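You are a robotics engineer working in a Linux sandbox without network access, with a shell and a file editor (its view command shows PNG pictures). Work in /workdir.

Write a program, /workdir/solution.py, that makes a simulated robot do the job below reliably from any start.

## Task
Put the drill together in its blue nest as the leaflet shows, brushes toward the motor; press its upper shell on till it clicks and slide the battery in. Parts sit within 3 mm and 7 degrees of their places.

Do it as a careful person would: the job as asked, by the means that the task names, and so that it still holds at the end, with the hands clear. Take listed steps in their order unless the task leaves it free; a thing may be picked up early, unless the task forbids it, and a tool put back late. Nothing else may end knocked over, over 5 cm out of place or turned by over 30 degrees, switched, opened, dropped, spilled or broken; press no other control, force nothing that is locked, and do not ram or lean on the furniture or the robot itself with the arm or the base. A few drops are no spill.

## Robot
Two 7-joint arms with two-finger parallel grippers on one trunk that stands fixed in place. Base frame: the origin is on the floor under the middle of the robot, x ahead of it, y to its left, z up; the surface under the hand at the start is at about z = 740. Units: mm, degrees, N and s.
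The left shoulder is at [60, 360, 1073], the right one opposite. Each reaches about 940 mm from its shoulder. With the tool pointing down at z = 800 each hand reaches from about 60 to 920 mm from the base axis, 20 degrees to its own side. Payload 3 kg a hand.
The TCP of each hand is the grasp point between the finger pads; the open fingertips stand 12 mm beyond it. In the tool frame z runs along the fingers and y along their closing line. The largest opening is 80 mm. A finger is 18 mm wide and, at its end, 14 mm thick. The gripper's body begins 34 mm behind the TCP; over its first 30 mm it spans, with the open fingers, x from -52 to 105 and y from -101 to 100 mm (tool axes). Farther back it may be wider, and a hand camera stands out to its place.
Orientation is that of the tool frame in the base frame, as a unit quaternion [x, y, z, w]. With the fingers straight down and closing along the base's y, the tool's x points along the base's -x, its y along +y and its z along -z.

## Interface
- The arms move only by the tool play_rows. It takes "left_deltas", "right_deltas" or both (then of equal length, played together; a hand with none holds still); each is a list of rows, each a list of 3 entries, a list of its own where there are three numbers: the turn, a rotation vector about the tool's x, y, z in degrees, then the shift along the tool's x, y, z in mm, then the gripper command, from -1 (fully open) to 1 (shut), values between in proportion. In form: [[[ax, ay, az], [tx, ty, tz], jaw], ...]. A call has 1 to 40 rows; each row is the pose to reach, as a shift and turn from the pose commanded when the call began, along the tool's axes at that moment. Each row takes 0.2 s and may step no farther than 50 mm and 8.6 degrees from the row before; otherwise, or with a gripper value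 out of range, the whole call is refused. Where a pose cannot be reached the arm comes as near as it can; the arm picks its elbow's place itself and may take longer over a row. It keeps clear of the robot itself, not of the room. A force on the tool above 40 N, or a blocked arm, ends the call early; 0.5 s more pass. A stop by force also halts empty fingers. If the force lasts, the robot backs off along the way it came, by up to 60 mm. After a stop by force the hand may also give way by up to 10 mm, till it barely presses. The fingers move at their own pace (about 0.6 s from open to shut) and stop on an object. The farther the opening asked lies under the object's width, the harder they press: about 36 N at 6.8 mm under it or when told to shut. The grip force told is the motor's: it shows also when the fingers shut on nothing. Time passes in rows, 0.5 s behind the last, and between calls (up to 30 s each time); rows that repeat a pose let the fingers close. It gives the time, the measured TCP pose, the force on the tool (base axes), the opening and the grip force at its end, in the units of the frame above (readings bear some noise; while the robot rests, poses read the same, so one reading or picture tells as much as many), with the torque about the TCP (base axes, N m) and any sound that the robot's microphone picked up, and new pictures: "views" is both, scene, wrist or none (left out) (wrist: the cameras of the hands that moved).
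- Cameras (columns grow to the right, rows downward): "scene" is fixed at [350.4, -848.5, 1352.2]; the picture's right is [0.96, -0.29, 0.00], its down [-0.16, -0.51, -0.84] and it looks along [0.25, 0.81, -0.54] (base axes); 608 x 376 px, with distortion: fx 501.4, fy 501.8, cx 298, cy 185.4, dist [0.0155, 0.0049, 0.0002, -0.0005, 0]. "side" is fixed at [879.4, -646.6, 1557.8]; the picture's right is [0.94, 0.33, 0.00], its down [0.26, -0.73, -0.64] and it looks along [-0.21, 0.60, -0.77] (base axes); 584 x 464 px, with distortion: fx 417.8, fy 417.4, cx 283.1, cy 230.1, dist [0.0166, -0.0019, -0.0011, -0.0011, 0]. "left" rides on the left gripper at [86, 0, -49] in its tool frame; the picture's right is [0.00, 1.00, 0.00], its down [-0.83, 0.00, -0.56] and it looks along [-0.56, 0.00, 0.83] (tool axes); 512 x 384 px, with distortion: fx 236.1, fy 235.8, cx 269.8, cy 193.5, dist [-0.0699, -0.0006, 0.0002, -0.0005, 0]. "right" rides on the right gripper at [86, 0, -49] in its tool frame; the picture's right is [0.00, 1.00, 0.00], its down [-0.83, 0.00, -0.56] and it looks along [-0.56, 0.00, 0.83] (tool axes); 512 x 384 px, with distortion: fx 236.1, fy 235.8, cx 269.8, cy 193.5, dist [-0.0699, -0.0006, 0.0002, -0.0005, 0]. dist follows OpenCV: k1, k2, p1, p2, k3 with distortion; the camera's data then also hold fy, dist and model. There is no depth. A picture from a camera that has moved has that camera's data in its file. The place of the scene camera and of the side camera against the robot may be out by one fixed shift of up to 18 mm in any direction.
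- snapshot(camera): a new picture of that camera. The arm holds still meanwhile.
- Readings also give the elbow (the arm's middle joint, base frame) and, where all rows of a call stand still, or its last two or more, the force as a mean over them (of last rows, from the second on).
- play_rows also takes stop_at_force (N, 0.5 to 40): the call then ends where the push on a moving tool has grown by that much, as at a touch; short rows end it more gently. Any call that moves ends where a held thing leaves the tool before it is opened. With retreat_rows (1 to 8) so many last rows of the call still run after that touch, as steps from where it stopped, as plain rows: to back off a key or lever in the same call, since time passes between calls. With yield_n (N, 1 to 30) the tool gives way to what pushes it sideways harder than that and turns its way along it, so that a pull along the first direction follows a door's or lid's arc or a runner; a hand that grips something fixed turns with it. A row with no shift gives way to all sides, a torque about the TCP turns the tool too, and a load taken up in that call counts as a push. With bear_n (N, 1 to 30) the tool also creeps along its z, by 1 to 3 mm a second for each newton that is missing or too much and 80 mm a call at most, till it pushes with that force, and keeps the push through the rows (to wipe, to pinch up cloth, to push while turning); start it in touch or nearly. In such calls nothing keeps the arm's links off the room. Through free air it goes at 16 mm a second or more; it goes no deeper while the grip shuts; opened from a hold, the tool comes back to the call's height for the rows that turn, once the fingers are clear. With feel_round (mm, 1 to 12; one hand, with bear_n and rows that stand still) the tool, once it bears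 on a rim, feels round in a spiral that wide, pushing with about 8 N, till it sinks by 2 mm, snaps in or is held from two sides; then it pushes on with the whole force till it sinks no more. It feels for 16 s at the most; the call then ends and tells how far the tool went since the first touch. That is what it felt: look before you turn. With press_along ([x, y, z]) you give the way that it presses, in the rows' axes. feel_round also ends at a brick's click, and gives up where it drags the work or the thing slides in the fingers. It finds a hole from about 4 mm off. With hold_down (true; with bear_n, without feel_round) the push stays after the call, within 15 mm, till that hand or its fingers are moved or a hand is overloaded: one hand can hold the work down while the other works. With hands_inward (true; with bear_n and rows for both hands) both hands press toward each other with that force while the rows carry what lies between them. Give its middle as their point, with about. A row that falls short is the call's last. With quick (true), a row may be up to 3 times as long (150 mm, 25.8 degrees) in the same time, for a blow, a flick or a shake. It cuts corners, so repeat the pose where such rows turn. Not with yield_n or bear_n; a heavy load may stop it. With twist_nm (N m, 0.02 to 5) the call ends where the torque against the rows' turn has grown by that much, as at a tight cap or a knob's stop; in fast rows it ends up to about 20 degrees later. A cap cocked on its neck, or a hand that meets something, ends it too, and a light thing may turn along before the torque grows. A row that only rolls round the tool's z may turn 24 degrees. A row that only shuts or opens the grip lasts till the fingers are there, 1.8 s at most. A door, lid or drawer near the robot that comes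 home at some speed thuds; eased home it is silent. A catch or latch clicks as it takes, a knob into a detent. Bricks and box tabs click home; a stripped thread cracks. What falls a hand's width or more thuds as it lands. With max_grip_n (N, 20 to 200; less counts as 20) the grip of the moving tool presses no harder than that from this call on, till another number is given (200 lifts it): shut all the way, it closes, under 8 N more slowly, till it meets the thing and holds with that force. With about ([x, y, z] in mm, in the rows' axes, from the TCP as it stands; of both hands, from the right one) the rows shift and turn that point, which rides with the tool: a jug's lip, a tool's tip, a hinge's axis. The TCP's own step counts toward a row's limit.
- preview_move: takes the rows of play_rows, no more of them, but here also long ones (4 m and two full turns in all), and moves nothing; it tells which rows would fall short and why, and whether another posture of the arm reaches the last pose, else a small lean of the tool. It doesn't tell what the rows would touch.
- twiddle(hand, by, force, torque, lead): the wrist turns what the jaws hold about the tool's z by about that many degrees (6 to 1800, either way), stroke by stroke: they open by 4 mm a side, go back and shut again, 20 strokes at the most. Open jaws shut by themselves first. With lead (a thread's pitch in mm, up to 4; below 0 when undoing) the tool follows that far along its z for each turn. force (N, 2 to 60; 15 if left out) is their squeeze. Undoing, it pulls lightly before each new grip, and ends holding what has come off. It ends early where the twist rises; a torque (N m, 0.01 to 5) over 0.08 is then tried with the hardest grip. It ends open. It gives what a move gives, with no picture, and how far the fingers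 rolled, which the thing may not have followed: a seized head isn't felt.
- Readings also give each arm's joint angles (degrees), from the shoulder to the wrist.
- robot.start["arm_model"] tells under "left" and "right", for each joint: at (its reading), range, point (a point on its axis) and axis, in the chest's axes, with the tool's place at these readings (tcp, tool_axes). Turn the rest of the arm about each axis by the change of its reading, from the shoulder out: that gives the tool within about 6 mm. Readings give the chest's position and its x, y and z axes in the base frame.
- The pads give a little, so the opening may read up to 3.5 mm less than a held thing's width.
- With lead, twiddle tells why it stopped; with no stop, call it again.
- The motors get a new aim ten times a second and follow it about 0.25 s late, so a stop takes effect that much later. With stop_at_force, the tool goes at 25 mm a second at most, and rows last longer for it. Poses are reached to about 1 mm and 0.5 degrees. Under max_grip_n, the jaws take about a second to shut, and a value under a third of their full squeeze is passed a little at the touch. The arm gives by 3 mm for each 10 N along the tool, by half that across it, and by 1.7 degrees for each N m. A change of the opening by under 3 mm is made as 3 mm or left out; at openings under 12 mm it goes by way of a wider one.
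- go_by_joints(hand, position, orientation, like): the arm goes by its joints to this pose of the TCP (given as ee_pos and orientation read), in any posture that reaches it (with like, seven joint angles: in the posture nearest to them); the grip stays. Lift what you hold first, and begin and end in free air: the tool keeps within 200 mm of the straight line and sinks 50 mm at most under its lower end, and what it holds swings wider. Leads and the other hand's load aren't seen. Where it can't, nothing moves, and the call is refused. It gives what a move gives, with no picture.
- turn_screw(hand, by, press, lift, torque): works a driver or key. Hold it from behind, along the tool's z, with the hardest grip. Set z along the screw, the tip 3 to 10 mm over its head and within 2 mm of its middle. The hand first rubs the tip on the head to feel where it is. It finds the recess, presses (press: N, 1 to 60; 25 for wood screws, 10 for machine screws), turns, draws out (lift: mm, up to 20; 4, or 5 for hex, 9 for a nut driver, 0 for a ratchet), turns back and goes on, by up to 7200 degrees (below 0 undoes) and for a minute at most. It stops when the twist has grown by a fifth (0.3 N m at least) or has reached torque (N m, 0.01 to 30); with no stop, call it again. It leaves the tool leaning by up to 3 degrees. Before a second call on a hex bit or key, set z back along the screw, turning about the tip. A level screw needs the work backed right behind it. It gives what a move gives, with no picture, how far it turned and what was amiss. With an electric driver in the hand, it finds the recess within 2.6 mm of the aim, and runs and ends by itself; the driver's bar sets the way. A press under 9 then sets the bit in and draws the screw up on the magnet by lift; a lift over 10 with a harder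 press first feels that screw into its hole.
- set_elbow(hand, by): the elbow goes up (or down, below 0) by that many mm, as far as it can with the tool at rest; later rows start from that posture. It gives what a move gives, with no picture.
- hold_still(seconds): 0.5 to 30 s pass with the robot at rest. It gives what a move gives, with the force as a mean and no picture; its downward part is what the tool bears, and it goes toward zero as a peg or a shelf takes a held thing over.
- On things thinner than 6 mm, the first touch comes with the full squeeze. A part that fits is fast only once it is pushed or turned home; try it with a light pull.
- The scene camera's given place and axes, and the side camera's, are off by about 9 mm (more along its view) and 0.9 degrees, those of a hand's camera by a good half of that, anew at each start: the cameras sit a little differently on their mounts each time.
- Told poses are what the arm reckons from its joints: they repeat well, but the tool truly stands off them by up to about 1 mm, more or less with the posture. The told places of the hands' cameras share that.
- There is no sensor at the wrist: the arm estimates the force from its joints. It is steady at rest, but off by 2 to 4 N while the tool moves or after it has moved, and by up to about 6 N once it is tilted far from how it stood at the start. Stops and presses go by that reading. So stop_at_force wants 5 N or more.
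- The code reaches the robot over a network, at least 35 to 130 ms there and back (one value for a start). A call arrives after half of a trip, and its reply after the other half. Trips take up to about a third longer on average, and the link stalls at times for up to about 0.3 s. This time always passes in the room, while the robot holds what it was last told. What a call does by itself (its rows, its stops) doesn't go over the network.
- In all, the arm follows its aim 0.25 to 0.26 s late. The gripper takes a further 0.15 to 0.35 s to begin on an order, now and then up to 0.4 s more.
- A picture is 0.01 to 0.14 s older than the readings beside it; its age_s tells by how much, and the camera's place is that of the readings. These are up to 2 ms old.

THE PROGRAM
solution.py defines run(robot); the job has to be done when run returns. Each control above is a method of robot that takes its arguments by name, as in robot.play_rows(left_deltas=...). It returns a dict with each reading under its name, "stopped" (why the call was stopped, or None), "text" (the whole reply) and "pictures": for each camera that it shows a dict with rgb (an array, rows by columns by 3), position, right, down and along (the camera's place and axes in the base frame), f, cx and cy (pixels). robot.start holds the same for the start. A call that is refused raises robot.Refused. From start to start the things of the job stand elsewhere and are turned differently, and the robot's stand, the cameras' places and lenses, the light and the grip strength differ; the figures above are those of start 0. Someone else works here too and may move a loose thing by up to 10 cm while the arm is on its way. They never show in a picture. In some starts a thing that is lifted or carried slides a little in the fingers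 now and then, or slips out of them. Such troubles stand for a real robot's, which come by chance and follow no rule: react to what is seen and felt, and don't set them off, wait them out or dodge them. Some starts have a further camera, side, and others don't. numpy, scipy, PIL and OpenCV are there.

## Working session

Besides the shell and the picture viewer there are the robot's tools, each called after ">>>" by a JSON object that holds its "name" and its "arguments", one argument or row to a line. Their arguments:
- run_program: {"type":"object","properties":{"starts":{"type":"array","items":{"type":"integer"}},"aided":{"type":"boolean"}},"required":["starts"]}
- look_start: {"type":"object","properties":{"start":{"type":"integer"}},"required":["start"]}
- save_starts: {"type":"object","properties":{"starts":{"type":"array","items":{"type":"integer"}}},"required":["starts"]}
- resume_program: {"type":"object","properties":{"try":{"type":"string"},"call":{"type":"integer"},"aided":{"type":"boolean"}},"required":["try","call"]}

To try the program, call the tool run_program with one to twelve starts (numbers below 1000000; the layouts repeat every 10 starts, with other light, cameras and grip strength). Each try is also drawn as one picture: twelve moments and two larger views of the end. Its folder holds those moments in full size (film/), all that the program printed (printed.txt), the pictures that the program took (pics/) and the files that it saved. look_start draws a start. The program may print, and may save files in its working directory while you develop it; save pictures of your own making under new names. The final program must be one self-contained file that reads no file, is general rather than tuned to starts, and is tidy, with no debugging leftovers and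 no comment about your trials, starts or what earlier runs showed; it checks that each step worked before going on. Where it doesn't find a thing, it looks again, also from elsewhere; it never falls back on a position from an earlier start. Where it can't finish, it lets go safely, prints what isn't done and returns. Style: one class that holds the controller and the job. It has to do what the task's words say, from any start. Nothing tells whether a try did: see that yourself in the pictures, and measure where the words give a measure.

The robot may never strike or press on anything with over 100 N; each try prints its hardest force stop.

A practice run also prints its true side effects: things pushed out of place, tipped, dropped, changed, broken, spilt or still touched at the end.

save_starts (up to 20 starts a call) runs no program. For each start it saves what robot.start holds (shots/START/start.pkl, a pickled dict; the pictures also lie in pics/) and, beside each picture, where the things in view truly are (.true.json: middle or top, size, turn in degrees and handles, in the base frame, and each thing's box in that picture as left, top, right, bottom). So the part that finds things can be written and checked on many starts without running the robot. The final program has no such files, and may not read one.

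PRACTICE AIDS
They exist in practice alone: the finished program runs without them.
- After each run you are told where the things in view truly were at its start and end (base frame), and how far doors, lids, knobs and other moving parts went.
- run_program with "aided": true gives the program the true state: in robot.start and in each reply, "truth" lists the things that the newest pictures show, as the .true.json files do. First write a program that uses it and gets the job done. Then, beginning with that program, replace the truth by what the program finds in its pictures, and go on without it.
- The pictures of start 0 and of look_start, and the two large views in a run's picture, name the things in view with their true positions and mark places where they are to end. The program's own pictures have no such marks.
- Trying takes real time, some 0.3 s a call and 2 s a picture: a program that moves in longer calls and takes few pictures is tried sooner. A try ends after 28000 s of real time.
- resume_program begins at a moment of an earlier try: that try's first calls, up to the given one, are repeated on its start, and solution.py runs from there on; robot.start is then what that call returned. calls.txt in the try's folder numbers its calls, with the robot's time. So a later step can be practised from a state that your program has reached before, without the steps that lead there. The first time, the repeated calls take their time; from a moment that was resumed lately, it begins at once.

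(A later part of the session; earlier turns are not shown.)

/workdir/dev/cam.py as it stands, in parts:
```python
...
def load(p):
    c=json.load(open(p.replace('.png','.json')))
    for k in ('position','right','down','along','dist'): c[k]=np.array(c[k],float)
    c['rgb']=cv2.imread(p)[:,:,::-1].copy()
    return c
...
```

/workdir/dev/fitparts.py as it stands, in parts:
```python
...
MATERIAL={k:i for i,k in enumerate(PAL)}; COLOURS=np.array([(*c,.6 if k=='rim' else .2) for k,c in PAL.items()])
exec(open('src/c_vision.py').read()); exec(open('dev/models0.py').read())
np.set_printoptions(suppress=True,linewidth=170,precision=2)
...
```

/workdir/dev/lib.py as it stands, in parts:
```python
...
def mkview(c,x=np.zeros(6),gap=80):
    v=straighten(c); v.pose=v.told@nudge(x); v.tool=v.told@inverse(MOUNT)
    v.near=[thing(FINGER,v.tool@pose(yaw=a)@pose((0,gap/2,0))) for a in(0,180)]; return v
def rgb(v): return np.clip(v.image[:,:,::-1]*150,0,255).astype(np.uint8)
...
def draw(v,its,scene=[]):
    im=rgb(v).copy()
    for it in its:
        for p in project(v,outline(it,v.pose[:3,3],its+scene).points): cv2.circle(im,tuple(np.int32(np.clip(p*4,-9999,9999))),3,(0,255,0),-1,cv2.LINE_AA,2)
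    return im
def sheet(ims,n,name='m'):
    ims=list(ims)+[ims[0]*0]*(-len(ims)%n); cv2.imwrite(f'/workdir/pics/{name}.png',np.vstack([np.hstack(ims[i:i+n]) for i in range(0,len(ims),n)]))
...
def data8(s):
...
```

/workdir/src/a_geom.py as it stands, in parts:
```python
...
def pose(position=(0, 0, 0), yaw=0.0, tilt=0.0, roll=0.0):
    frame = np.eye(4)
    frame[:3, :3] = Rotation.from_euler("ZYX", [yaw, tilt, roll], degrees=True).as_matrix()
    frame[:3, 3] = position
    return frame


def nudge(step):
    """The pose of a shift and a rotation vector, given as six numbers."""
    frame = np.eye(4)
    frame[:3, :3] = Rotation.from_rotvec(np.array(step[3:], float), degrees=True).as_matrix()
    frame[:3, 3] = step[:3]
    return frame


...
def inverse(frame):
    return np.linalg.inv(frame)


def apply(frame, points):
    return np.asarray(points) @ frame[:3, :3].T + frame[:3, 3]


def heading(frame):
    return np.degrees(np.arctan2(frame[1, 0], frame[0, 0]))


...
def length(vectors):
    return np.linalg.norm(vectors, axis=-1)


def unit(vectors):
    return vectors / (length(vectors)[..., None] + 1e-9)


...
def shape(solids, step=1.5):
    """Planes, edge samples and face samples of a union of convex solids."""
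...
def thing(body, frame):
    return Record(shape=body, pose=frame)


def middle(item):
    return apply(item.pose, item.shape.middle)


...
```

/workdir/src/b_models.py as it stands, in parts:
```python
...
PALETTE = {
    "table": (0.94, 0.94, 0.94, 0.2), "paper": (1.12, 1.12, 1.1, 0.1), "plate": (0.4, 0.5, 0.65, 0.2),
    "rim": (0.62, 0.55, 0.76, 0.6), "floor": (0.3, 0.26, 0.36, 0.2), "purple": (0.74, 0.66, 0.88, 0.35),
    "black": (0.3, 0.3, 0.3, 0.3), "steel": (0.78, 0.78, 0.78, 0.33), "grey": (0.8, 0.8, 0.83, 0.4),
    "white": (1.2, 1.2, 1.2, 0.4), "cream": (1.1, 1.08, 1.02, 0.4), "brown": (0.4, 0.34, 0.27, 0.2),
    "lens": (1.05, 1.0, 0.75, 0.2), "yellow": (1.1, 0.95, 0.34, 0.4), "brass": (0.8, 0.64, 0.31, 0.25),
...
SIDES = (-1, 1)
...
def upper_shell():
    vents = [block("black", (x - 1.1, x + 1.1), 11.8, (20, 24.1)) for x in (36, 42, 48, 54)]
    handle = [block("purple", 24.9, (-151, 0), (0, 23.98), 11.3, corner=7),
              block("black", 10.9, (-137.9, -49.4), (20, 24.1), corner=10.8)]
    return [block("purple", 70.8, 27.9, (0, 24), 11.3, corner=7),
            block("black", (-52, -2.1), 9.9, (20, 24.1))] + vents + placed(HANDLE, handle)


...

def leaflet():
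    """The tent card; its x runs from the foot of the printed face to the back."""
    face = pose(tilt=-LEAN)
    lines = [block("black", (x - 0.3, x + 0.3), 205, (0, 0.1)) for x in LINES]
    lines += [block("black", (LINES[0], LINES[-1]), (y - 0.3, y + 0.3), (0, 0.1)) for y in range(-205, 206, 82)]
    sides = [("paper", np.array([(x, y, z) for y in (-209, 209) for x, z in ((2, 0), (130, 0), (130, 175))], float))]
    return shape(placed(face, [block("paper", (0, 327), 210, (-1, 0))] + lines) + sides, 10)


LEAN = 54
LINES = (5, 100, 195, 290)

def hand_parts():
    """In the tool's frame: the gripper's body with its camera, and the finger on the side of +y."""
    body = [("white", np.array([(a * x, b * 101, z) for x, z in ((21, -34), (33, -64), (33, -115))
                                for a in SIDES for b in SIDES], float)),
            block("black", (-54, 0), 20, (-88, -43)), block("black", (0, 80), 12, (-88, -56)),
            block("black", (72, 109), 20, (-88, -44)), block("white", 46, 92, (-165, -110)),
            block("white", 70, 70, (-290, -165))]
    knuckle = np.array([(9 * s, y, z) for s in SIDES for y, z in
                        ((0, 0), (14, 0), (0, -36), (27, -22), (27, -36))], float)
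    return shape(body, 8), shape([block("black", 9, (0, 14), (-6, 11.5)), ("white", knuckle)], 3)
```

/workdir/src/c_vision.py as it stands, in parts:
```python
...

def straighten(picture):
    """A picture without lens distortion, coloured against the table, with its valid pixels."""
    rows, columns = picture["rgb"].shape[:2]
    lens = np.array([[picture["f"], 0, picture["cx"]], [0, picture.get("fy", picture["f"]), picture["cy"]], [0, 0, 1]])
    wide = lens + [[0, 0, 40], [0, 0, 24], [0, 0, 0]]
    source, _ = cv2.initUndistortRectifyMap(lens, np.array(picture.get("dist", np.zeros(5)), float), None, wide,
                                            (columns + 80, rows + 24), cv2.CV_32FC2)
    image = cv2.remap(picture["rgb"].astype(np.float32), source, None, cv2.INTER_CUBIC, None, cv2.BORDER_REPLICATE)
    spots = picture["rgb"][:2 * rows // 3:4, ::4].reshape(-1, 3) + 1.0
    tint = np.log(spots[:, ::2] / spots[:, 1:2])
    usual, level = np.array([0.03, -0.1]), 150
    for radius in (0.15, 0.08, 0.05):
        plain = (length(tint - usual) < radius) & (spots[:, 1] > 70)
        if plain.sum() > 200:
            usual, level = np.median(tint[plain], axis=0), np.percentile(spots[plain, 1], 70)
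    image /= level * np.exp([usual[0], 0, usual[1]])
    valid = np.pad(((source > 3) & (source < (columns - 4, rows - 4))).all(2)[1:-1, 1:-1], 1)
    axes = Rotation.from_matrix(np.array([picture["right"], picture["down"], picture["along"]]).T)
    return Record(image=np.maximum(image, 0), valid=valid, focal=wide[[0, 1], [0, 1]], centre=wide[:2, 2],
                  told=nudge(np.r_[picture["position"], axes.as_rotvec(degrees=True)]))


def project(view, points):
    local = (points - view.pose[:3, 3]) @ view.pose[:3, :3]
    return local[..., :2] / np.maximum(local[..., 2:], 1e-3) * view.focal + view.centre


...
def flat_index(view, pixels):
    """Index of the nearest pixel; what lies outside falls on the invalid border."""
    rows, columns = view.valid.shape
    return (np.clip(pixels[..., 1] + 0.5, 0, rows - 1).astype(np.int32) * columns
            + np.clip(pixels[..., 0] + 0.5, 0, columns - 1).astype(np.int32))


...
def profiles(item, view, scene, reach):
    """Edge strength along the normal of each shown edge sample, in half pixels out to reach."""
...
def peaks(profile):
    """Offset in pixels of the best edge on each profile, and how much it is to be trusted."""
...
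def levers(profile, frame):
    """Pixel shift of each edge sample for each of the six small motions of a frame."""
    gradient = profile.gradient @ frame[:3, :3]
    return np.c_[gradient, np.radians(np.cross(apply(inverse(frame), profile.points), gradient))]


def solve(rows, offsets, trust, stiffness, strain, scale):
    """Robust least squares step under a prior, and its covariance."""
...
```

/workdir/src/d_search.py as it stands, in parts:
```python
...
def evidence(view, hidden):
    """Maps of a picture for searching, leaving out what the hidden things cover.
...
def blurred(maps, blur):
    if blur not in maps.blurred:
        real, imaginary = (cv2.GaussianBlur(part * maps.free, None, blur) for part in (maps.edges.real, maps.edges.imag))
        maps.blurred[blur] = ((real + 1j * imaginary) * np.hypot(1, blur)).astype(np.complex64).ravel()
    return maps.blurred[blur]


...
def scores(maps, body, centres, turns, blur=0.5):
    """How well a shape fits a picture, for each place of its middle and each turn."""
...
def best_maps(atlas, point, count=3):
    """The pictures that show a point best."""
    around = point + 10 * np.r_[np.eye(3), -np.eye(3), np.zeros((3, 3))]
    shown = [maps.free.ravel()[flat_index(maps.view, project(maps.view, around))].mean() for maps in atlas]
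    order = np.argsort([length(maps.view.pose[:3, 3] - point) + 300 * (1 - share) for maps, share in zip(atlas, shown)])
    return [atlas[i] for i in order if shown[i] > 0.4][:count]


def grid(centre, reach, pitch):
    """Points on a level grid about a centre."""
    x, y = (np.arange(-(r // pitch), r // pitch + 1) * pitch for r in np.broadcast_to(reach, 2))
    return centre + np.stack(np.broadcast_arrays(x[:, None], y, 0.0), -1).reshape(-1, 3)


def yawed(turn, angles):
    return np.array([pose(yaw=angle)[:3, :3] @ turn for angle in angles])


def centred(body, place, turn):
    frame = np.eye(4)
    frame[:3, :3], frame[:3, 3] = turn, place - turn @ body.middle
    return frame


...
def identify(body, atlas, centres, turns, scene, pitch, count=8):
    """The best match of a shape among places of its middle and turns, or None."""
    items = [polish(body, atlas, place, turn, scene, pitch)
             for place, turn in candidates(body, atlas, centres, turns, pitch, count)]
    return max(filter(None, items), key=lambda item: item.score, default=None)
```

View /workdir/pics/leaf8.png

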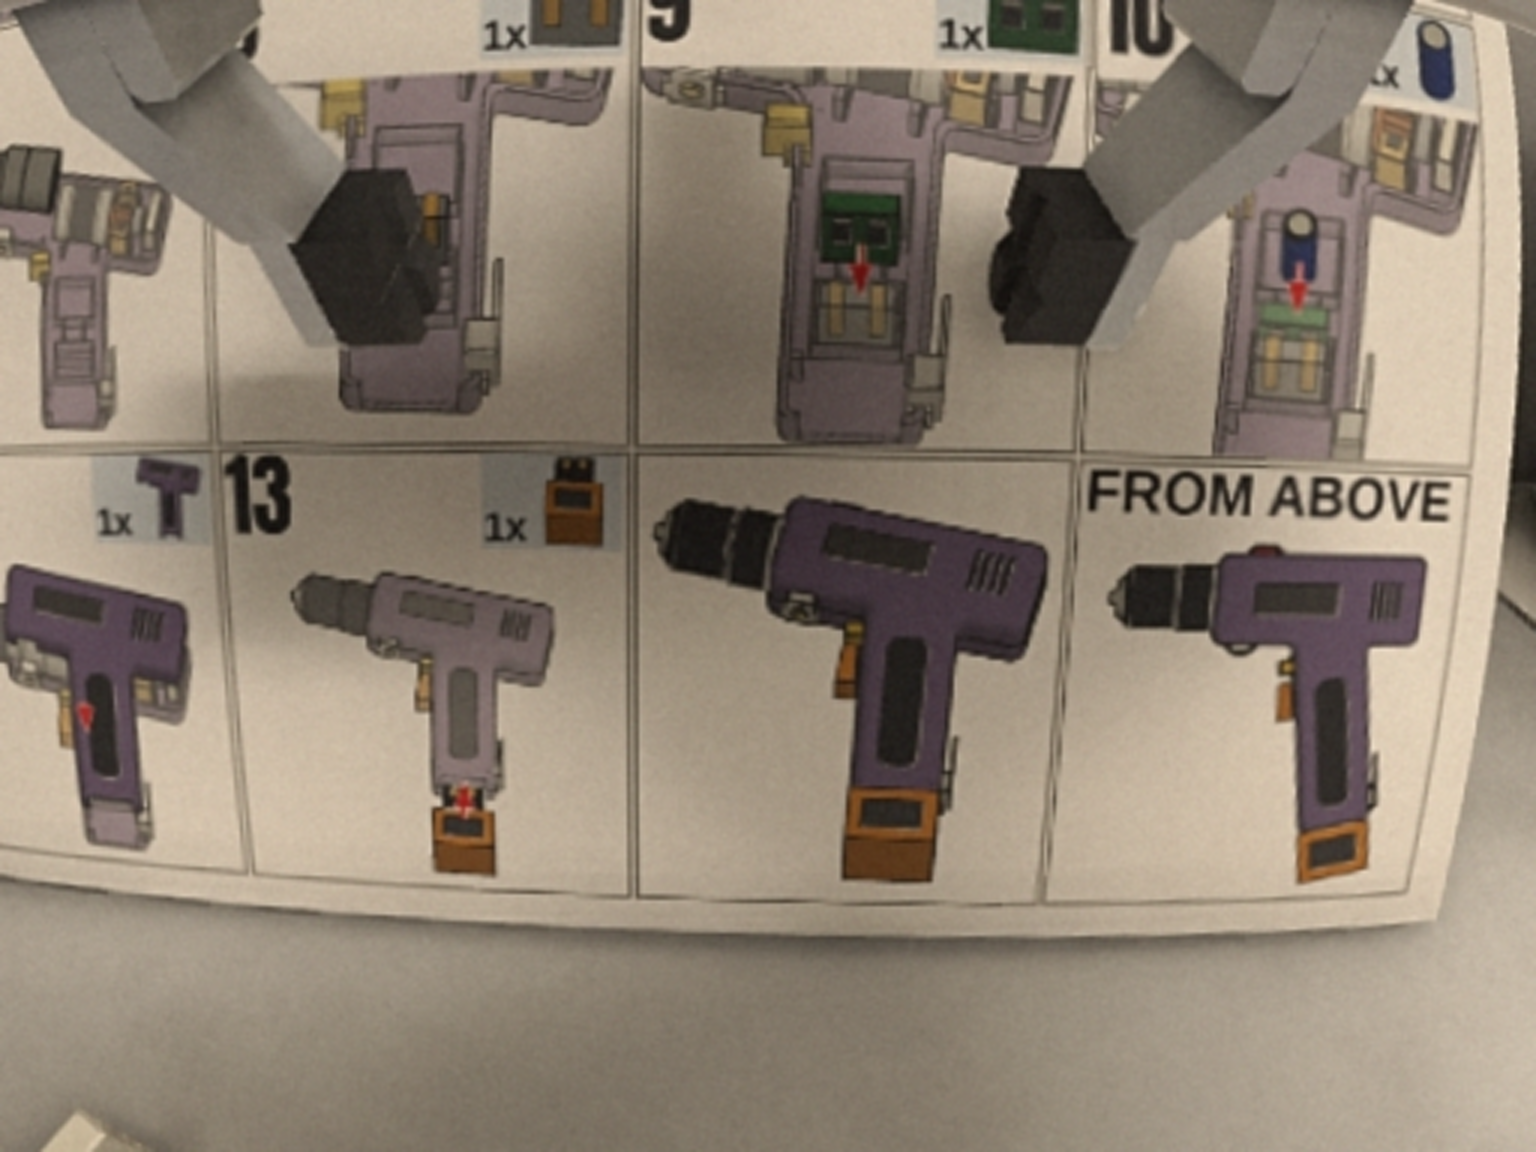

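```bash
cd /workdir; cat > dev/t16.py <<'E'
exec(open('dev/lib.py').read())
vs,parts,nest,leaf=data8(0)
lf=thing(LEAF,pose((leaf['centre'][0],leaf['centre'][1],740),leaf['yaw']+90)@pose((-96.5,0,0)))
sheet([cv2.resize(draw(v,[lf]),None,fx=.62,fy=.62,interpolation=cv2.INTER_AREA) for v in vs],4)
for s in range(10):
    vs,parts,nest,leaf=data8(s); print(s,leaf['centre'],leaf['yaw'],nest[0].pose[:2,3])
E
export OMP_NUM_THREADS=1; python3 dev/t16.py
```

```text
0 [942.0, -86.0, 873.0] -91.0 [698.51 -83.61]
1 [989.0, -62.0, 873.0] -90.0 [ 749.78 -134.18]
2 [942.0, -46.0, 873.0] -89.0 [699.22 -84.95]
3 [937.0, -55.0, 873.0] -90.0 [699.61 -83.46]
4 [937.0, -105.0, 873.0] -90.0 [ 699.44 -133.79]
5 [937.0, -55.0, 873.0] -90.0 [698.87 -82.88]
6 [916.0, -110.0, 873.0] -95.0 [698.39 -83.82]
7 [947.0, 7.0, 873.0] -91.0 [699.05  16.81]
8 [938.0, -107.0, 873.0] -89.0 [699.02 -84.34]
9 [936.0, -37.0, 873.0] -87.0 [698.37 -84.  ]
```

View /workdir/pics/m.png

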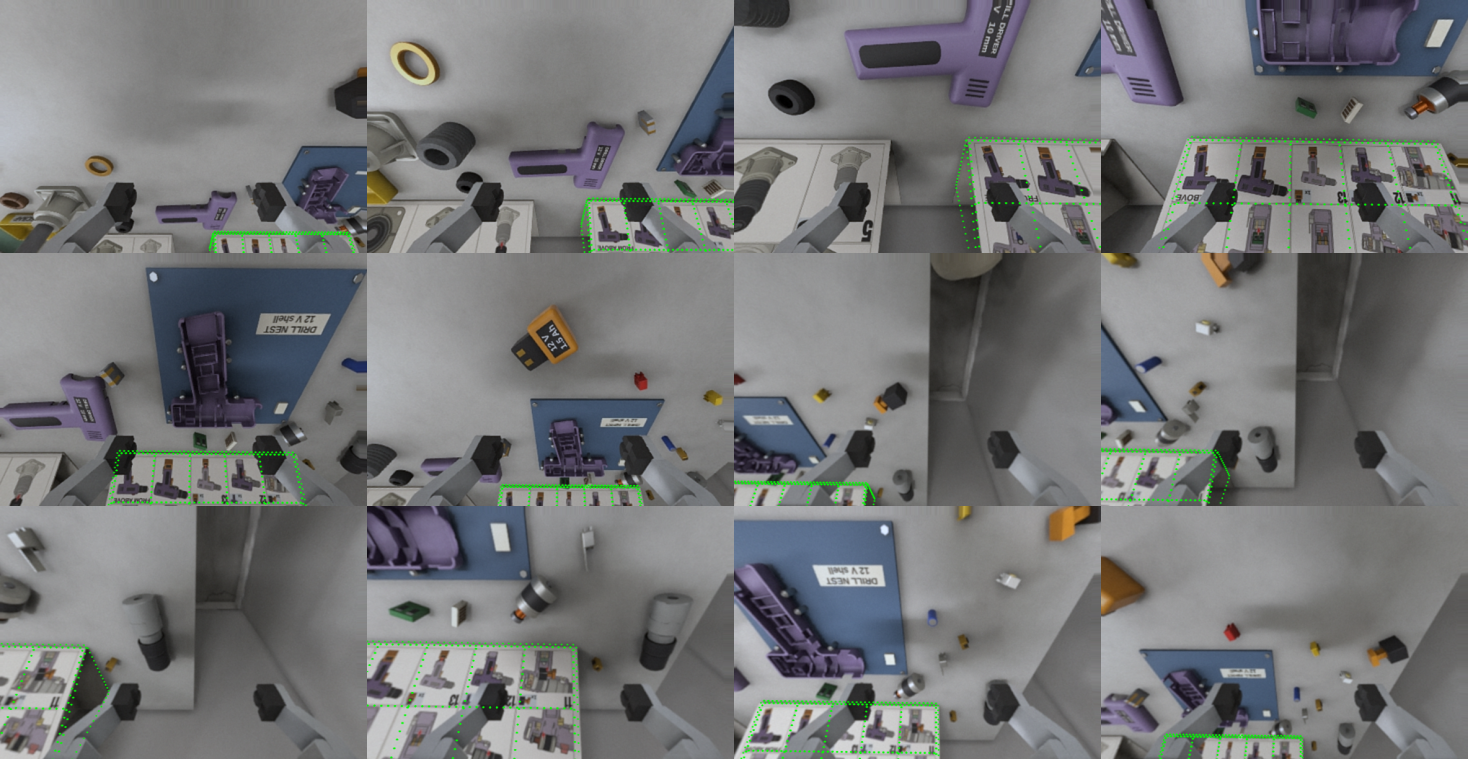

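```bash
cd /workdir; df -h . | tail -1; ls runs/008_start0/pics | head -8; python3 - <<'E'
import pickle,numpy as np
d=pickle.load(open('shots/1/start.pkl','rb'))
for k,v in d.items():
    if k not in('pictures','text','truth','arm_model'): print(k,v)
print({k:(v if k!='rgb' else 0) for k,v in d['pictures']['left'].items()})
print(d['arm_model']['left'])
for s in range(10):
    d=pickle.load(open(f'shots/{s}/start.pkl','rb')); print(s,d['left_ee_pos'],d['right_ee_pos'],d['left_orientation'],d['chest position'])
E
```

```text
/dev/vda        252G  2.1G   80G   3% /
000_left.json
000_left.png
000_right.json
000_right.png
000_scene.json
000_scene.png
000_side.json
000_side.png
stopped None
time 0.0
left_ee_pos [556.3, 264.3, 1091.7]
left_orientation [0.0, 1.0, 0.0, 0.0]
left_ft_force [0.0, 0.0, 0.0]
left_torque [0.0, 0.0, 0.0]
left_finger_gap 80.2
left_grasp_force 0.1
left_joint angles [6.2, -8.1, 4.6, 124.8, 0.7, 63.3, 10.3]
left_elbow [96.1, 350.1, 1396.9]
right_ee_pos [628.8, -191.9, 1035.2]
right_orientation [0.0, 1.0, 0.0, 0.0]
right_ft_force [0.0, 0.0, 0.0]
right_torque [0.0, 0.0, 0.0]
right_finger_gap 80.2
right_grasp_force 0.0
right_joint angles [12.0, 9.6, 4.7, 111.7, -0.9, 58.7, 17.1]
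right_elbow [190.1, -326.0, 1370.8]
chest position [0.1, -0.1, 1073.0]
chest axes [[1.0, 0.0, 0.0], [0.0, 1.0, 0.0], [0.0, 0.0, 1.0]]
{'position': array([ 470.1,  265.5, 1140. ]), 'right': array([1.e-03, 1.e+00, 2.e-04]), 'down': array([ 0.8261, -0.0009,  0.5635]), 'along': array([ 5.635e-01, -4.000e-04, -8.261e-01]), 'f': 236.1, 'cx': 269.8, 'cy': 193.5, 'fy': 235.8, 'dist': array([-0.0699, -0.0006,  0.0002, -0.0005,  0.    ]), 'model': 'radial', 'age_s': 0.043, 'rgb': 0}
{'at': [6.16, -8.14, 4.57, 124.83, 0.71, 63.25, 10.32], 'range': [[-164.0, 164.0], [-99.0, 99.0], [-164.0, 164.0], [6.0, 174.0], [-164.0, 164.0], [-33.0, 179.0], [-209.0, 119.0]], 'point': [[60.0, 360.0, 0.0], [60.0, 360.0, 0.0], [15.5, 364.8, 312.8], [95.8, 349.5, 324.5], [469.5, 280.1, 225.5], [469.5, 280.1, 225.5], [556.1, 264.3, 118.6]], 'axis': [[0.0, 0.0, -1.0], [0.1074, 0.9942, 0.0], [0.1407, -0.0152, -0.9899], [0.1854, 0.9826, 0.0113], [-0.8787, 0.1606, 0.4496], [0.1799, 0.9837, 0.0002], [-0.0006, -0.0001, 1.0]], 'slides': [False, False, False, False, False, False, False], 'tcp': [556.2, 264.3, 18.6], 'tool_axes': [[-1.0, 0.0008, -0.0006], [0.0008, 1.0, 0.0001], [0.0006, 0.0001, -1.0]]}
0 [510.1, 261.1, 1077.4] [597.0, -188.7, 1064.6] [0.0, 1.0, 0.0, 0.001] [-0.0, 0.1, 1073.0]
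1 [556.3, 264.3, 1091.7] [628.8, -191.9, 1035.2] [0.0, 1.0, 0.0, 0.0] [0.1, -0.1, 1073.0]
2 [592.9, 251.4, 1055.5] [492.6, -202.6, 1087.5] [0.0, 1.0, 0.0, 0.0] [-0.1, -0.0, 1073.0]
3 [531.7, 305.8, 1056.1] [620.5, -234.6, 987.7] [-0.001, 1.0, 0.0, 0.0] [-0.0, -0.0, 1072.8]
4 [526.0, 261.5, 1003.5] [541.5, -248.3, 1012.6] [-0.001, 1.0, 0.0, 0.0] [0.0, 0.1, 1073.0]
5 [486.6, 258.4, 1046.6] [565.8, -210.9, 1006.7] [-0.001, 1.0, -0.001, 0.001] [-0.1, -0.0, 1073.1]
6 [603.6, 233.1, 1059.3] [559.3, -157.8, 1030.6] [-0.001, 1.0, 0.0, 0.0] [0.1, 0.1, 1073.0]
7 [568.1, 299.5, 1036.9] [534.6, -175.5, 1048.9] [-0.001, 1.0, -0.001, 0.001] [-0.4, -0.0, 1072.8]
8 [512.5, 273.0, 1086.2] [548.8, -237.3, 1083.2] [0.0, 1.0, 0.0, 0.0] [0.1, 0.1, 1073.1]
9 [461.3, 307.5, 1044.8] [483.7, -173.3, 1015.0] [0.0, 1.0, 0.0, 0.0] [0.1, -0.2, 1072.9]
```

```bash
cd /workdir; cat > dev/t16.py <<'E'
exec(open('dev/lib.py').read())
ims=[]
for s in range(10):
    vs,parts,nest,leaf=data8(s)
    lf=thing(LEAF,pose((leaf['centre'][0],leaf['centre'][1],740),leaf['yaw']+90)@pose((-96.5,0,0)))
    ims.append(cv2.resize(draw(vs[2],[lf]),None,fx=.5,fy=.5,interpolation=cv2.INTER_AREA))
    ims.append(cv2.resize(draw(vs[1],[lf]),None,fx=.5,fy=.5,interpolation=cv2.INTER_AREA))
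sheet(ims,4)
E
export OMP_NUM_THREADS=1; python3 dev/t16.py
```

```text
(no output)
```

View /workdir/pics/m.png

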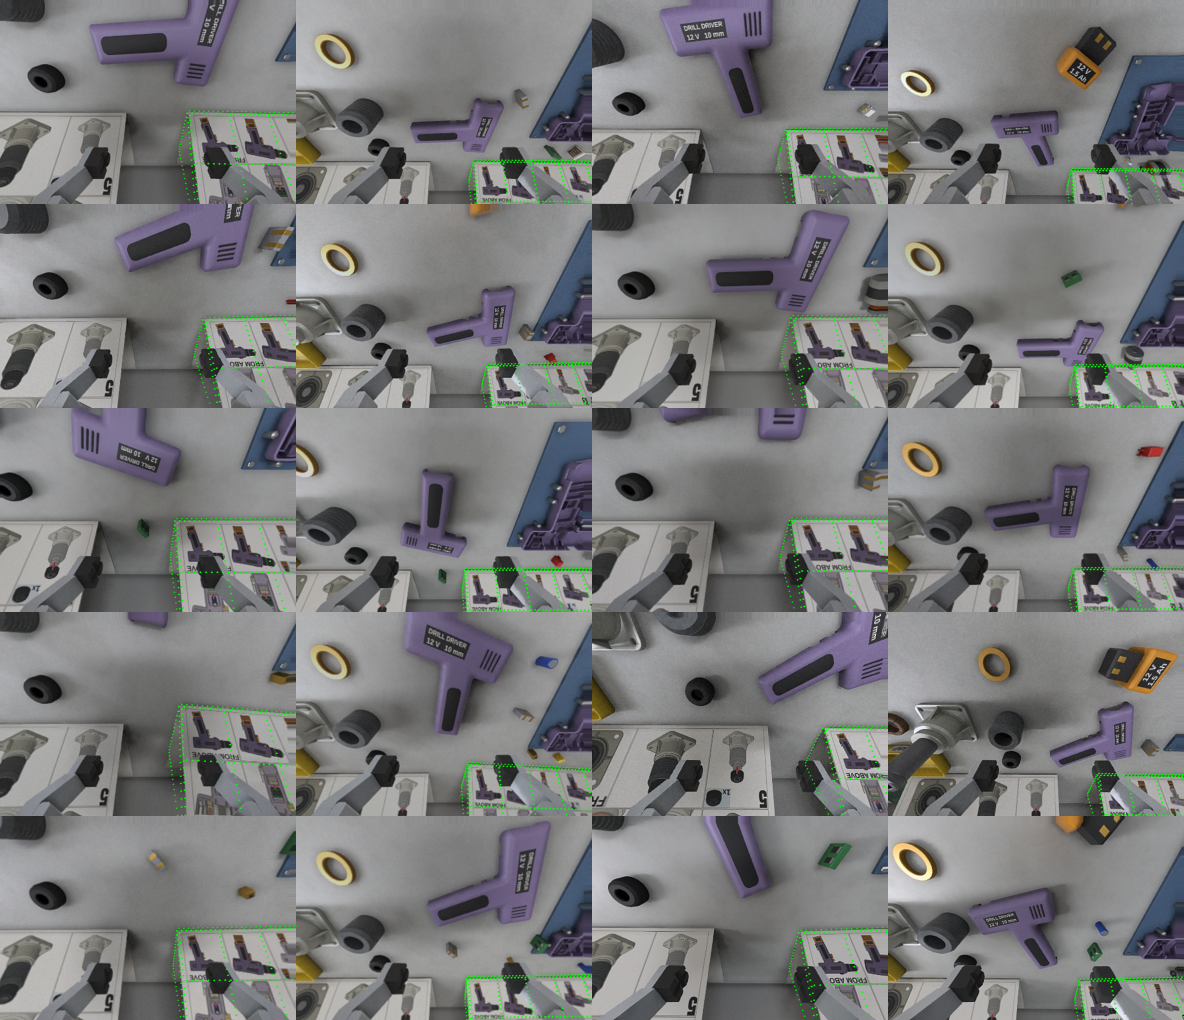

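```bash
cd /workdir; cat > dev/t17.py <<'E'
exec(open('dev/lib.py').read())
def card_scores(atlas, feet, yaws):
    """edge evidence along the foot, sides and lines of a card"""
    e=LEAF.edges; e=e[(abs(e[:,2]-e[:,0]*np.tan(np.radians(LEAN)))<0.5)&(e[:,2]<110)][::2]
    total=np.zeros((len(feet),len(yaws)))
    for j,yaw in enumerate(yaws):
        R=pose(yaw=yaw)[:3,:3]; P=(e[:,:3]@R.T).astype(np.float32); D=e[:,3:6]@R.T
        for m in atlas:
            v=m.view; px=project(v,feet[:,None]+P); idx=flat_index(v,px)
            mid=feet.mean(0)+P; t=unit(project(v,mid+D)-project(v,mid))
            total[:,j]+=-(blurred(m,1.5)[idx]*(t@[1,-1j])**2).real.sum(1)
    return total/len(e)
for s in range(10):
    vs,parts,nest,leaf=data8(s); t0=time.time()
    lf=thing(LEAF,pose((leaf['centre'][0],leaf['centre'][1],740),leaf['yaw']+90)@pose((-96.5,0,0)))
    atlas=[evidence(v,nest) for v in vs]
    n=nest[0].pose[:3,3]
    G=grid(n+[150,0,LEAF.middle[2]]+LEAF.middle*[1,1,0],(100,180),5); turns=yawed(np.eye(3),np.arange(-12,12.1,1.5))
    ch=best_maps(atlas,n+[150,100,0],2)+best_maps(atlas,n+[150,-100,0],2)
    tot=sum(scores(m,LEAF,G,turns,1.5) for m in ch)
    i,j=np.unravel_index(tot.argmax(),tot.shape); T=centred(LEAF,G[i],turns[j])
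    print(s,(T[:2,3]-lf.pose[:2,3]),round(heading(T)-heading(lf.pose),1),tot.max()/4,time.time()-t0,flush=True)
    G=grid(n+[150,-520,LEAF.middle[2]]+LEAF.middle*[1,1,0],(100,100),5)
    ch=best_maps(atlas,n+[150,-350,0],3)
    tot=sum(scores(m,LEAF,G,turns,1.5) for m in ch)
    i,j=np.unravel_index(tot.argmax(),tot.shape); T=centred(LEAF,G[i],turns[j])
    print('    second',apply(T,[0,210,0])-n,round(heading(T),1),tot.max()/3)
E
export OMP_NUM_THREADS=1; python3 dev/t17.py
```

```text
0 [-2.   25.71] 1.0 0.12328865614603271 10.114873170852661
    second [ 139.14 -330.34    0.  ] 3.0 0.08113318237230559
1 [ 7.58 35.39] -4.5 0.12192222956509795 6.954548120498657
    second [ 138.82 -333.22    0.  ] 4.5 0.06831739747896791
2 [ 3.7  22.73] -1.0 0.10232597403461112 5.517903804779053
    second [ 139.54 -332.6     0.  ] 1.5 0.05763990142667389
3 [ 4.24 31.59] -3.0 0.11043375248729716 6.413001298904419
    second [ 138.82 -338.22    0.  ] 4.5 0.07890221378795104
4 [ 4.07 26.26] -3.0 0.11788029438579914 6.492857456207275
    second [ 145. -250.    0.] 0.0 0.07642301723681157
5 [ 3.4  29.64] -1.5 0.10740999235538765 6.6633076667785645
    second [ 139.14 -330.34    0.  ] 3.0 0.07081169013037499
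6 [-1.18  0.34] 0.5 0.0979988121567294 6.624230623245239
    second [ 138.82 -338.22    0.  ] 4.5 0.07071495312309982
7 [ 3.83 95.7 ] -3.5 0.08986861992743797 6.5297582149505615
    second [ 145. -330.    0.] 0.0 0.05775338125492755
8 [ 2.5  19.35] -1.0 0.10875218057335585 6.7653114795684814
    second [ 139.14 -330.34    0.  ] 3.0 0.0866598932685065
9 [-6.13 23.  ] 0.0 0.09772181899737742 7.512897491455078
    second [ 148.82 -343.22    0.  ] 4.5 0.06963374247153599
```

```bash
cd /workdir; cat > dev/t17.py <<'E'
exec(open('dev/lib.py').read())
def card(atlas, feet):
    """The pose of the tent card whose white margin fits best, among places of its foot's middle; and its score."""
    face = pose(tilt=-LEAN)
    margin = [(2.5, y, 0) for y in range(-200, 201, 20)] + [(x, 207.5 * s, 0) for x in range(5, 80, 8) for s in SIDES]
    beyond = [(-5, y, 0) for y in range(-200, 201, 20)] + [(x, 215 * s, 0) for x in range(5, 80, 8) for s in SIDES]
    best = (0, None)
    for yaw in np.arange(-10, 10.1, 1.0):
        total = 0
        for maps in atlas:
            inner, outer = (flat_index(maps.view, project(maps.view, feet[:, None] + apply(pose(yaw=yaw) @ face, points)))
                            for points in (margin, beyond))
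            level, free = maps.features[..., 2].ravel(), maps.free.ravel()
            total = total + (np.clip(level[inner] - level[outer], -0.2, 0.2) * (level[inner] > -0.15) * free[inner] * free[outer]).mean(1)
        best = max(best, (total.max() / 0.2, pose(feet[total.argmax()], yaw)), key=lambda entry: entry[0])
    return best
for s in range(10):
    vs,parts,nest,leaf=data8(s); t0=time.time()
    lf=thing(LEAF,pose((leaf['centre'][0],leaf['centre'][1],740),leaf['yaw']+90)@pose((-96.5,0,0)))
    atlas=[evidence(v,nest) for v in vs]
    n=nest[0].pose[:3,3]
    ch=best_maps(atlas,n+[150,150,0],2)+best_maps(atlas,n+[150,-150,0],2)
    sc,T=card(ch,grid(n+[150,0,0],(90,150),3))
    print(s,(T[:2,3]-lf.pose[:2,3]),round(heading(T)-heading(lf.pose),1),round(sc,2),round(time.time()-t0,1),end=' ')
    ch=best_maps(atlas,n+[150,-350,0],2)
    sc,T=card(ch,grid(n+[150,T[1,3]-n[1]-540,0],(90,110),3))
    print('    second',apply(T,[0,210,0])-n,round(heading(T),1),round(sc,2))
E
export OMP_NUM_THREADS=1; python3 dev/t17.py
```

```text
0 [ 6.   -8.29] 0.0 2.21 12.6     second [ 148.67 -339.13    0.  ] 2.0 1.01
1 [7.28 8.82] 1.0 2.31 13.0     second [ 152.33 -342.03    0.  ] 1.0 0.89
2 [6.7  7.73] -1.0 2.19 13.0     second [ 145.67 -339.13    0.  ] 2.0 1.07
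3 [6.11 4.54] 1.0 2.19 12.6     second [ 152.33 -342.03    0.  ] 1.0 1.0
4 [5.94 4.21] 1.0 2.23 13.5     second [ 148.67 -342.13    0.  ] 2.0 0.9
5 [8.37 5.12] 0.0 2.17 12.3     second [ 153. -342.    0.] 0.0 0.97
6 [ 4.52 -3.23] -1.0 2.08 13.1     second [ 152.33 -342.03    0.  ] 1.0 0.96
7 [4.53 2.13] 0.0 1.73 12.6     second [ 150. -348.    0.] 0.0 0.85
8 [  7.5  -14.65] 1.0 2.17 12.4     second [ 152.33 -342.03    0.  ] 1.0 1.02
9 [5.73 6.05] 0.0 1.98 11.3     second [ 162. -342.    0.] 0.0 0.94
```

```bash
cd /workdir; cat > dev/t17.py <<'E'
exec(open('dev/lib.py').read())
def card_scores(atlas, feet, yaw, W, lean):
    pairs = [[(2.5, y, 0), (-5, y, 0)] for y in range(-200, 201, 20)]
    pairs += [[(x, (W-2.5) * s, 0), (x, (W+2.5) * s, 0)] for x in range(5, 80, 8) for s in SIDES]
    points = feet[:, None, None] + apply(pose(yaw=yaw, tilt=-lean), pairs)
    total = 0
    for maps in atlas:
        index = flat_index(maps.view, project(maps.view, points))
        margin, beyond = np.moveaxis(maps.features[..., 2].ravel()[index], 2, 0)
        total += (np.clip(5 * (margin - beyond), -1, 1) * (margin > -0.15) * maps.free.ravel()[index].all(2)).mean(1)
    return total
R={}
for s in range(10):
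    vs,parts,nest,leaf=data8(s); t0=time.time()
    lf=pose((leaf['centre'][0],leaf['centre'][1],740),leaf['yaw']+90)@pose((-96.5,0,0))
    atlas=[evidence(v,nest) for v in vs]
    n=nest[0].pose[:3,3]
    ch=best_maps(atlas,n+[150,150,0],2)+best_maps(atlas,n+[150,-150,0],2)
    for W in range(198,222,3):
        for lean in (48,51,54,57,60):
            G=grid(lf[:3,3]+[4,0,0],(8,2),1); t=card_scores(ch,G,heading(lf),W,lean); R.setdefault((W,lean),[]).append((t.max(),*(G[t.argmax()]-lf[:3,3])[:2]))
for k,v in sorted(R.items(),key=lambda kv:-np.mean(kv[1],0)[0])[:6]: print(k,np.mean(v,0))
E
export OMP_NUM_THREADS=1; python3 dev/t17.py
```

```text
(216, 60) [2.39 6.   0.  ]
(213, 60) [2.31 5.1  0.1 ]
(219, 60) [2.29 7.2  0.7 ]
(219, 57) [2.28 6.3  0.4 ]
(216, 57) [ 2.23  5.7  -0.6 ]
(216, 54) [ 2.14  6.2  -1.4 ]
```

```bash
cd /workdir; python3 - <<'E'
s=open('dev/t17.py').read()
s=s.replace("for W in range(198,222,3):","for W in (0,2,4,6,9,12):").replace("G=grid(lf[:3,3]+[4,0,0],(8,2),1); t=card_scores(ch,G,heading(lf),W,lean)","G=grid(lf[:3,3]+[2,0,W],(8,2),1); t=card_scores(ch,G,heading(lf),210,lean)").replace("(48,51,54,57,60)","(54,57,60,63,66)")
open('dev/t17.py','w').write(s)
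E
export OMP_NUM_THREADS=1; python3 dev/t17.py; python3 -c "
import json
for f in ('scene','side'):
  for t in json.load(open('shots/0/pics/000_%s.true.json'%f))['things'] if isinstance(json.load(open('shots/0/pics/000_%s.true.json'%f)),dict) else json.load(open('shots/0/pics/000_%s.true.json'%f)):
    if 'leaf' in t['name']: print(t)"; cat > dev/t18.py <<'E'
exec(open('dev/lib.py').read())
vs,parts,nest,leaf=data8(0); print(leaf)
lf=thing(LEAF,pose((leaf['centre'][0],leaf['centre'][1],740),leaf['yaw']+90)@pose((-96.5,0,0)))
sheet([cv2.resize(draw(vs[i],[lf])[150:],None,fx=1.3,fy=1.3) for i in (2,3,8,9)],2)
E
python3 dev/t18.py
```

```text
(6, 60) [2.72 1.1  0.  ]
(6, 63) [ 2.72  1.5  -0.2 ]
(9, 60) [2.7 0.2 0.1]
(9, 57) [ 2.7 -0.7  0.2]
(4, 63) [2.7 1.8 0.2]
(4, 66) [2.63 2.8  0.1 ]
{'name': 'cordless drill leaflet', 'centre': [942.0, -86.0, 873.0], 'size': [420.0, 193.0, 265.0], 'yaw': -91.0, 'tilt': 0, 'foot_top_z': [740.0, 1005.0]}
```

View /workdir/pics/m.png

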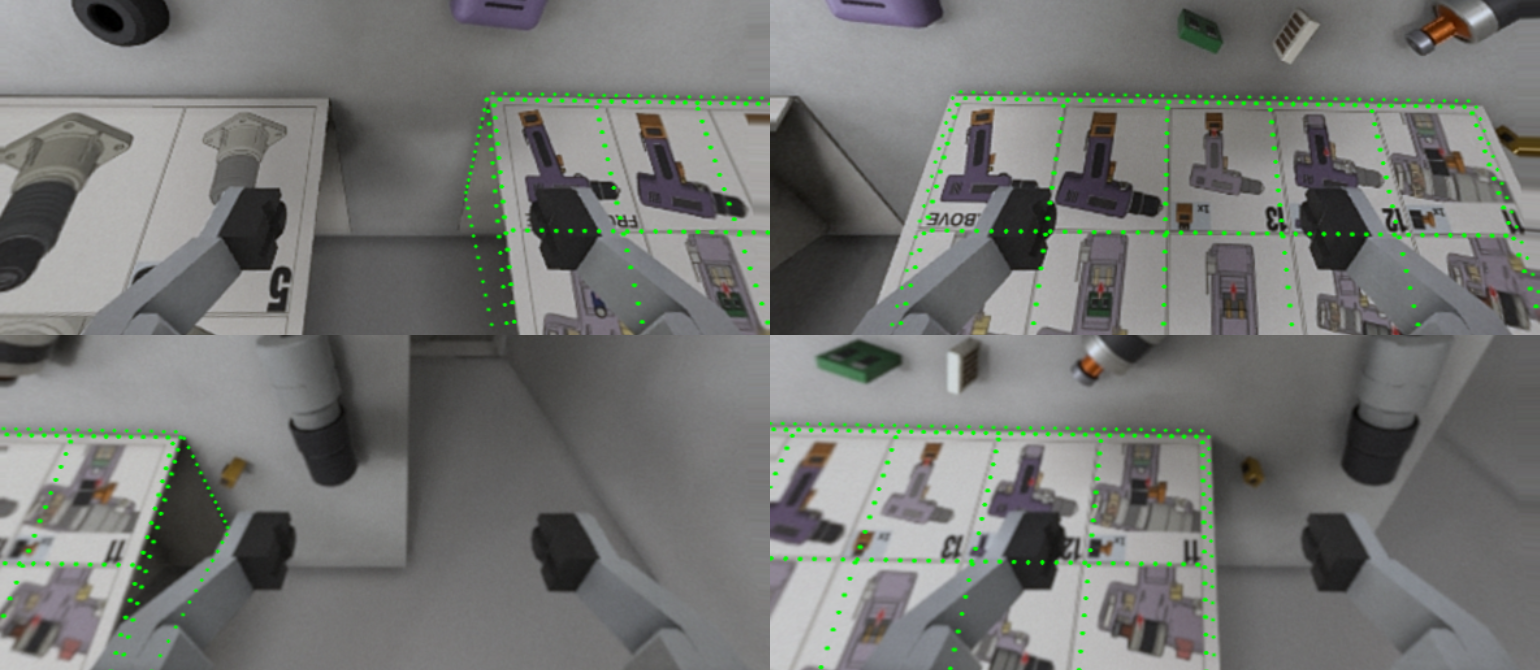

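```bash
cd /workdir; python3 - <<'E'
import re
s=open('src/b_models.py').read()
a=s.index('def leaflet():'); b=s.index('def hand_parts():')
s=s[:a]+'''def leaflet():
    """A tent card; its x runs from the foot of the printed face to the back."""
    return shape([("paper", np.array([(x, 212 * s, z) for s in SIDES
                                      for x, z in ((0, 0), (0, 7), (185, 268), (195, 0))], float))], 6)


CARD_FACE = pose((0, 0, 7), tilt=-56)


'''+s[b:]
open('src/b_models.py','w').write(s)

s=open('src/c_vision.py').read()
a=s.index('def straighten('); b=s.index('    valid = np.pad(')
s=s[:a]+'''def table_colour(rgb, guess):
    """The colour of the table in a picture, or the guess if little of it shows."""
    spots = rgb[:2 * len(rgb) // 3:4, ::4].reshape(-1, 3) + 1.0
    tint, usual = np.log(spots[:, ::2] / spots[:, 1:2]), np.log(guess[::2] / guess[1])
    for radius in (0.15, 0.08, 0.05):
        plain = (length(tint - usual) < radius) & (spots[:, 1] > 70)
        if plain.mean() < 0.25:
            return guess
        usual = np.median(tint[plain], axis=0)
    return np.percentile(spots[plain, 1], 70) * np.exp([usual[0], 0, usual[1]])


def camera_pose(picture):
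    axes = Rotation.from_matrix(np.array([picture["right"], picture["down"], picture["along"]]).T)
    return nudge(np.r_[picture["position"], axes.as_rotvec(degrees=True)])


def straighten(picture, white):
    """A picture without lens distortion, coloured against white, with its valid pixels."""
    rows, columns = picture["rgb"].shape[:2]
    lens = np.array([[picture["f"], 0, picture["cx"]], [0, picture.get("fy", picture["f"]), picture["cy"]], [0, 0, 1]])
    wide = lens + [[0, 0, 40], [0, 0, 24], [0, 0, 0]]
    source, _ = cv2.initUndistortRectifyMap(lens, np.array(picture.get("dist", np.zeros(5)), float), None, wide,
                                            (columns + 80, rows + 24), cv2.CV_32FC2)
    image = cv2.remap((picture["rgb"] / white).astype(np.float32), source, None, cv2.INTER_CUBIC, None,
                      cv2.BORDER_REPLICATE)
'''+s[b:]
a=s.index('    axes = Rotation.from_matrix(np.array([picture["right"], picture["down"], picture["along"]]).T)\n    return Record('); b=s.index('def project(')
s=s[:a]+'''    return Record(image=np.maximum(image, 0), valid=valid, focal=wide[[0, 1], [0, 1]], centre=wide[:2, 2])


'''+s[b:]
s+='''

def calibrate(views, camera, nest, scene):
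    """Fit a camera's pose on its tool together with the poses of shell and plate; returns the first."""
    shell, plate = nest
    start, stiffness = camera, 1 / np.array([5, 5, 5, 1, 1, 1, 5, 5, 0.01, 0.01, 0.01, 0.5,
                                             0.3, 0.3, 0.01, 0.01, 0.01, 0.1]) ** 2
    for reach in (10, 7, 5, 3, 2, 1.5):
        rows, edges = [], []
        for view, item in product(views, nest):
            view.pose = view.tool @ camera
            profile = profiles(item, view, nest + scene + view.near, reach)
            if profile:
                own = levers(profile, item.pose)
                rows.append(np.c_[-levers(profile, view.pose), own, own * (item is plate)])
                edges.append(peaks(profile))
        strain = np.r_[six(inverse(start) @ camera), np.zeros(6), six(inverse(shell.pose) @ plate.pose)]
        step, _ = solve(np.concatenate(rows), *np.concatenate(edges, 1), stiffness, strain, reach / 4)
        camera = camera @ nudge(step[:6])
        shell.pose, plate.pose = shell.pose @ nudge(step[6:12]), plate.pose @ nudge(step[6:12] + step[12:])
    for view in views:
        view.pose = view.tool @ camera
    return camera
'''
open('src/c_vision.py','w').write(s)

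s=open('src/d_search.py').read()
s+='''

def card_scores(atlas, feet, yaw):
    """How well a card's white margin stands out against what lies beyond, for places of its foot."""
    pairs = [[(2.5, y, 0), (-4, y, 0)] for y in range(-200, 201, 20)]
    pairs += [[(x, 207 * s, 0), (x, 214 * s, 0)] for x in range(5, 80, 8) for s in SIDES]
    points, total = feet[:, None, None] + apply(pose(yaw=yaw) @ CARD_FACE, pairs), 0
    for maps in atlas:
        index = flat_index(maps.view, project(maps.view, points))
        margin, beyond = np.moveaxis(maps.features[..., 2].ravel()[index], 2, 0)
        total += (np.clip(5 * (margin - beyond), -1, 1) * (margin > -0.15) * maps.free.ravel()[index].all(2)).mean(1)
    return total


def find_card(atlas, foot, reach):
    """The pose of a tent card with the middle of its foot within reach of a guess, or None."""
    yaw = 0
    for area, sweep in (((100, 0), 12), ((6, reach), 0), ((6, 6), 3)):
        feet, yaws = grid(foot, area, 2), yaw + np.arange(-sweep, sweep + 1)
        total = np.array([card_scores(atlas, feet, angle) for angle in yaws])
        i, j = np.unravel_index(total.argmax(), total.shape)
        yaw, foot = yaws[i], feet[j]
    return pose(foot, yaw) if total.max() > 0.5 else None
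'''
open('src/d_search.py','w').write(s)
s=open('dev/lib.py').read()
s=s.replace("v=straighten(c); v.pose","v=straighten(c,table_colour(c['rgb'],np.array([155,150,136.]))); v.told=camera_pose(c); v.pose")
open('dev/lib.py','w').write(s)
E
cat > dev/t17.py <<'E'
exec(open('dev/lib.py').read())
NEST=shape([(list(PALETTE)[m],p) for b in (PLATE,) for m,p in zip(b.material,b.solids)]+[("rim",p+[0,0,6]) for m,p in upper_shell() if m=="purple"],5)
for s in range(10):
    vs,parts,nest,leaf=data8(s); t0=time.time()
    lf=pose((leaf['centre'][0],leaf['centre'][1],740),leaf['yaw']+90)@pose((-96.5,0,0))
    atlas=[evidence(v,nest) for v in vs]
    n=nest[0].pose[:3,3]
    ch=best_maps(atlas,n+[150,150,0],2)+best_maps(atlas,n+[150,-150,0],2)
    T=find_card(ch,n+[150,0,0],150)
    print(s,(T[:2,3]-lf[:2,3]),round(heading(T)-heading(lf),1),round(time.time()-t0,1),end=' ')
    T=find_card(best_maps(atlas,n+[150,-350,0],2),T[:3,3]-[0,540,0],110)
    print('    second',apply(T,[0,210,0])-n,round(heading(T),1),end=' ')
    # nest from start pictures
    for s2 in (s,s+10):
        d=pickle.load(open(f'shots/{s2}/start.pkl','rb')); t0=time.time()
        at=[evidence(mkview(d['pictures'][h]),[]) for h in HANDS]
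        it=identify(NEST,at,grid(np.array([620,0,740+NEST.middle[2]]),(200,300),15),yawed(np.eye(3),range(0,360,10)),[table],15,4)
        print(it.pose[:2,3]-n[:2],round(heading(it.pose),1),round(it.score,2),round(time.time()-t0,1),end=' ')
    print()
E
export OMP_NUM_THREADS=1; python3 dev/t17.py
```

```text
0 [-1.    0.71] 0.0 2.1     second [ 144.33 -338.03    0.  ] 1.0 [-7.42 10.51] -90.1 0.39 3.0 [ 0.14 -2.55] -89.9 0.49 2.6 
1 [-0.72 -0.18] 0.0 2.9     second [ 144.33 -338.03    0.  ] 1.0 [-1.    2.99] -90.1 0.49 1.7 [ 0.92 -2.25] -89.6 0.47 1.3 
2 [-0.3   0.73] -1.0 2.0     second [ 146. -336.    0.] 0.0 [0.25 2.12] -89.5 0.52 1.6 [-4.93 -6.41] -90.0 0.5 1.3 
3 [ 1.11 -0.46] 0.0 1.8     second [ 142.33 -338.03    0.  ] 1.0 [ 2.25 -4.82] -89.8 0.51 1.3 [-1.26  0.44] -89.9 0.48 1.8 
4 [-1.06  1.21] 0.0 1.8     second [ 146. -336.    0.] 0.0 [-0.01 -5.5 ] -90.1 0.38 1.3 [-1.49 -8.35] -90.5 0.32 1.3 
5 [0.37 0.12] 0.0 1.7     second [ 142.33 -338.03    0.  ] 1.0 [-1.5  -8.45] -89.8 0.39 1.6 [ 2.8  -3.82] -90.2 0.45 1.6 
6 [-1.48 -0.23] 0.0 1.8     second [ 142.33 -338.03    0.  ] 1.0 [-5.6  -7.01] -89.9 0.54 1.4 [-1.29  0.69] -90.6 0.64 1.4 
7 [0.53 0.13] 0.0 1.8     second [ 146. -338.    0.] 0.0 [3.97 1.13] -90.0 0.64 1.4 [8.85 0.86] -90.3 0.61 1.2 
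8 [-0.5   0.35] 0.0 1.2     second [ 146. -338.    0.] 0.0 [-1.1  -0.17] -90.0 0.51 1.0 [-4.83 -0.77] -89.9 0.39 0.9 
9 [0.73 2.05] -1.0 1.7     second [ 142.33 -336.03    0.  ] 1.0 [ 1.08 -0.26] -89.4 0.4 1.4 [-0.97  4.05] -89.5 0.47 0.9 
```

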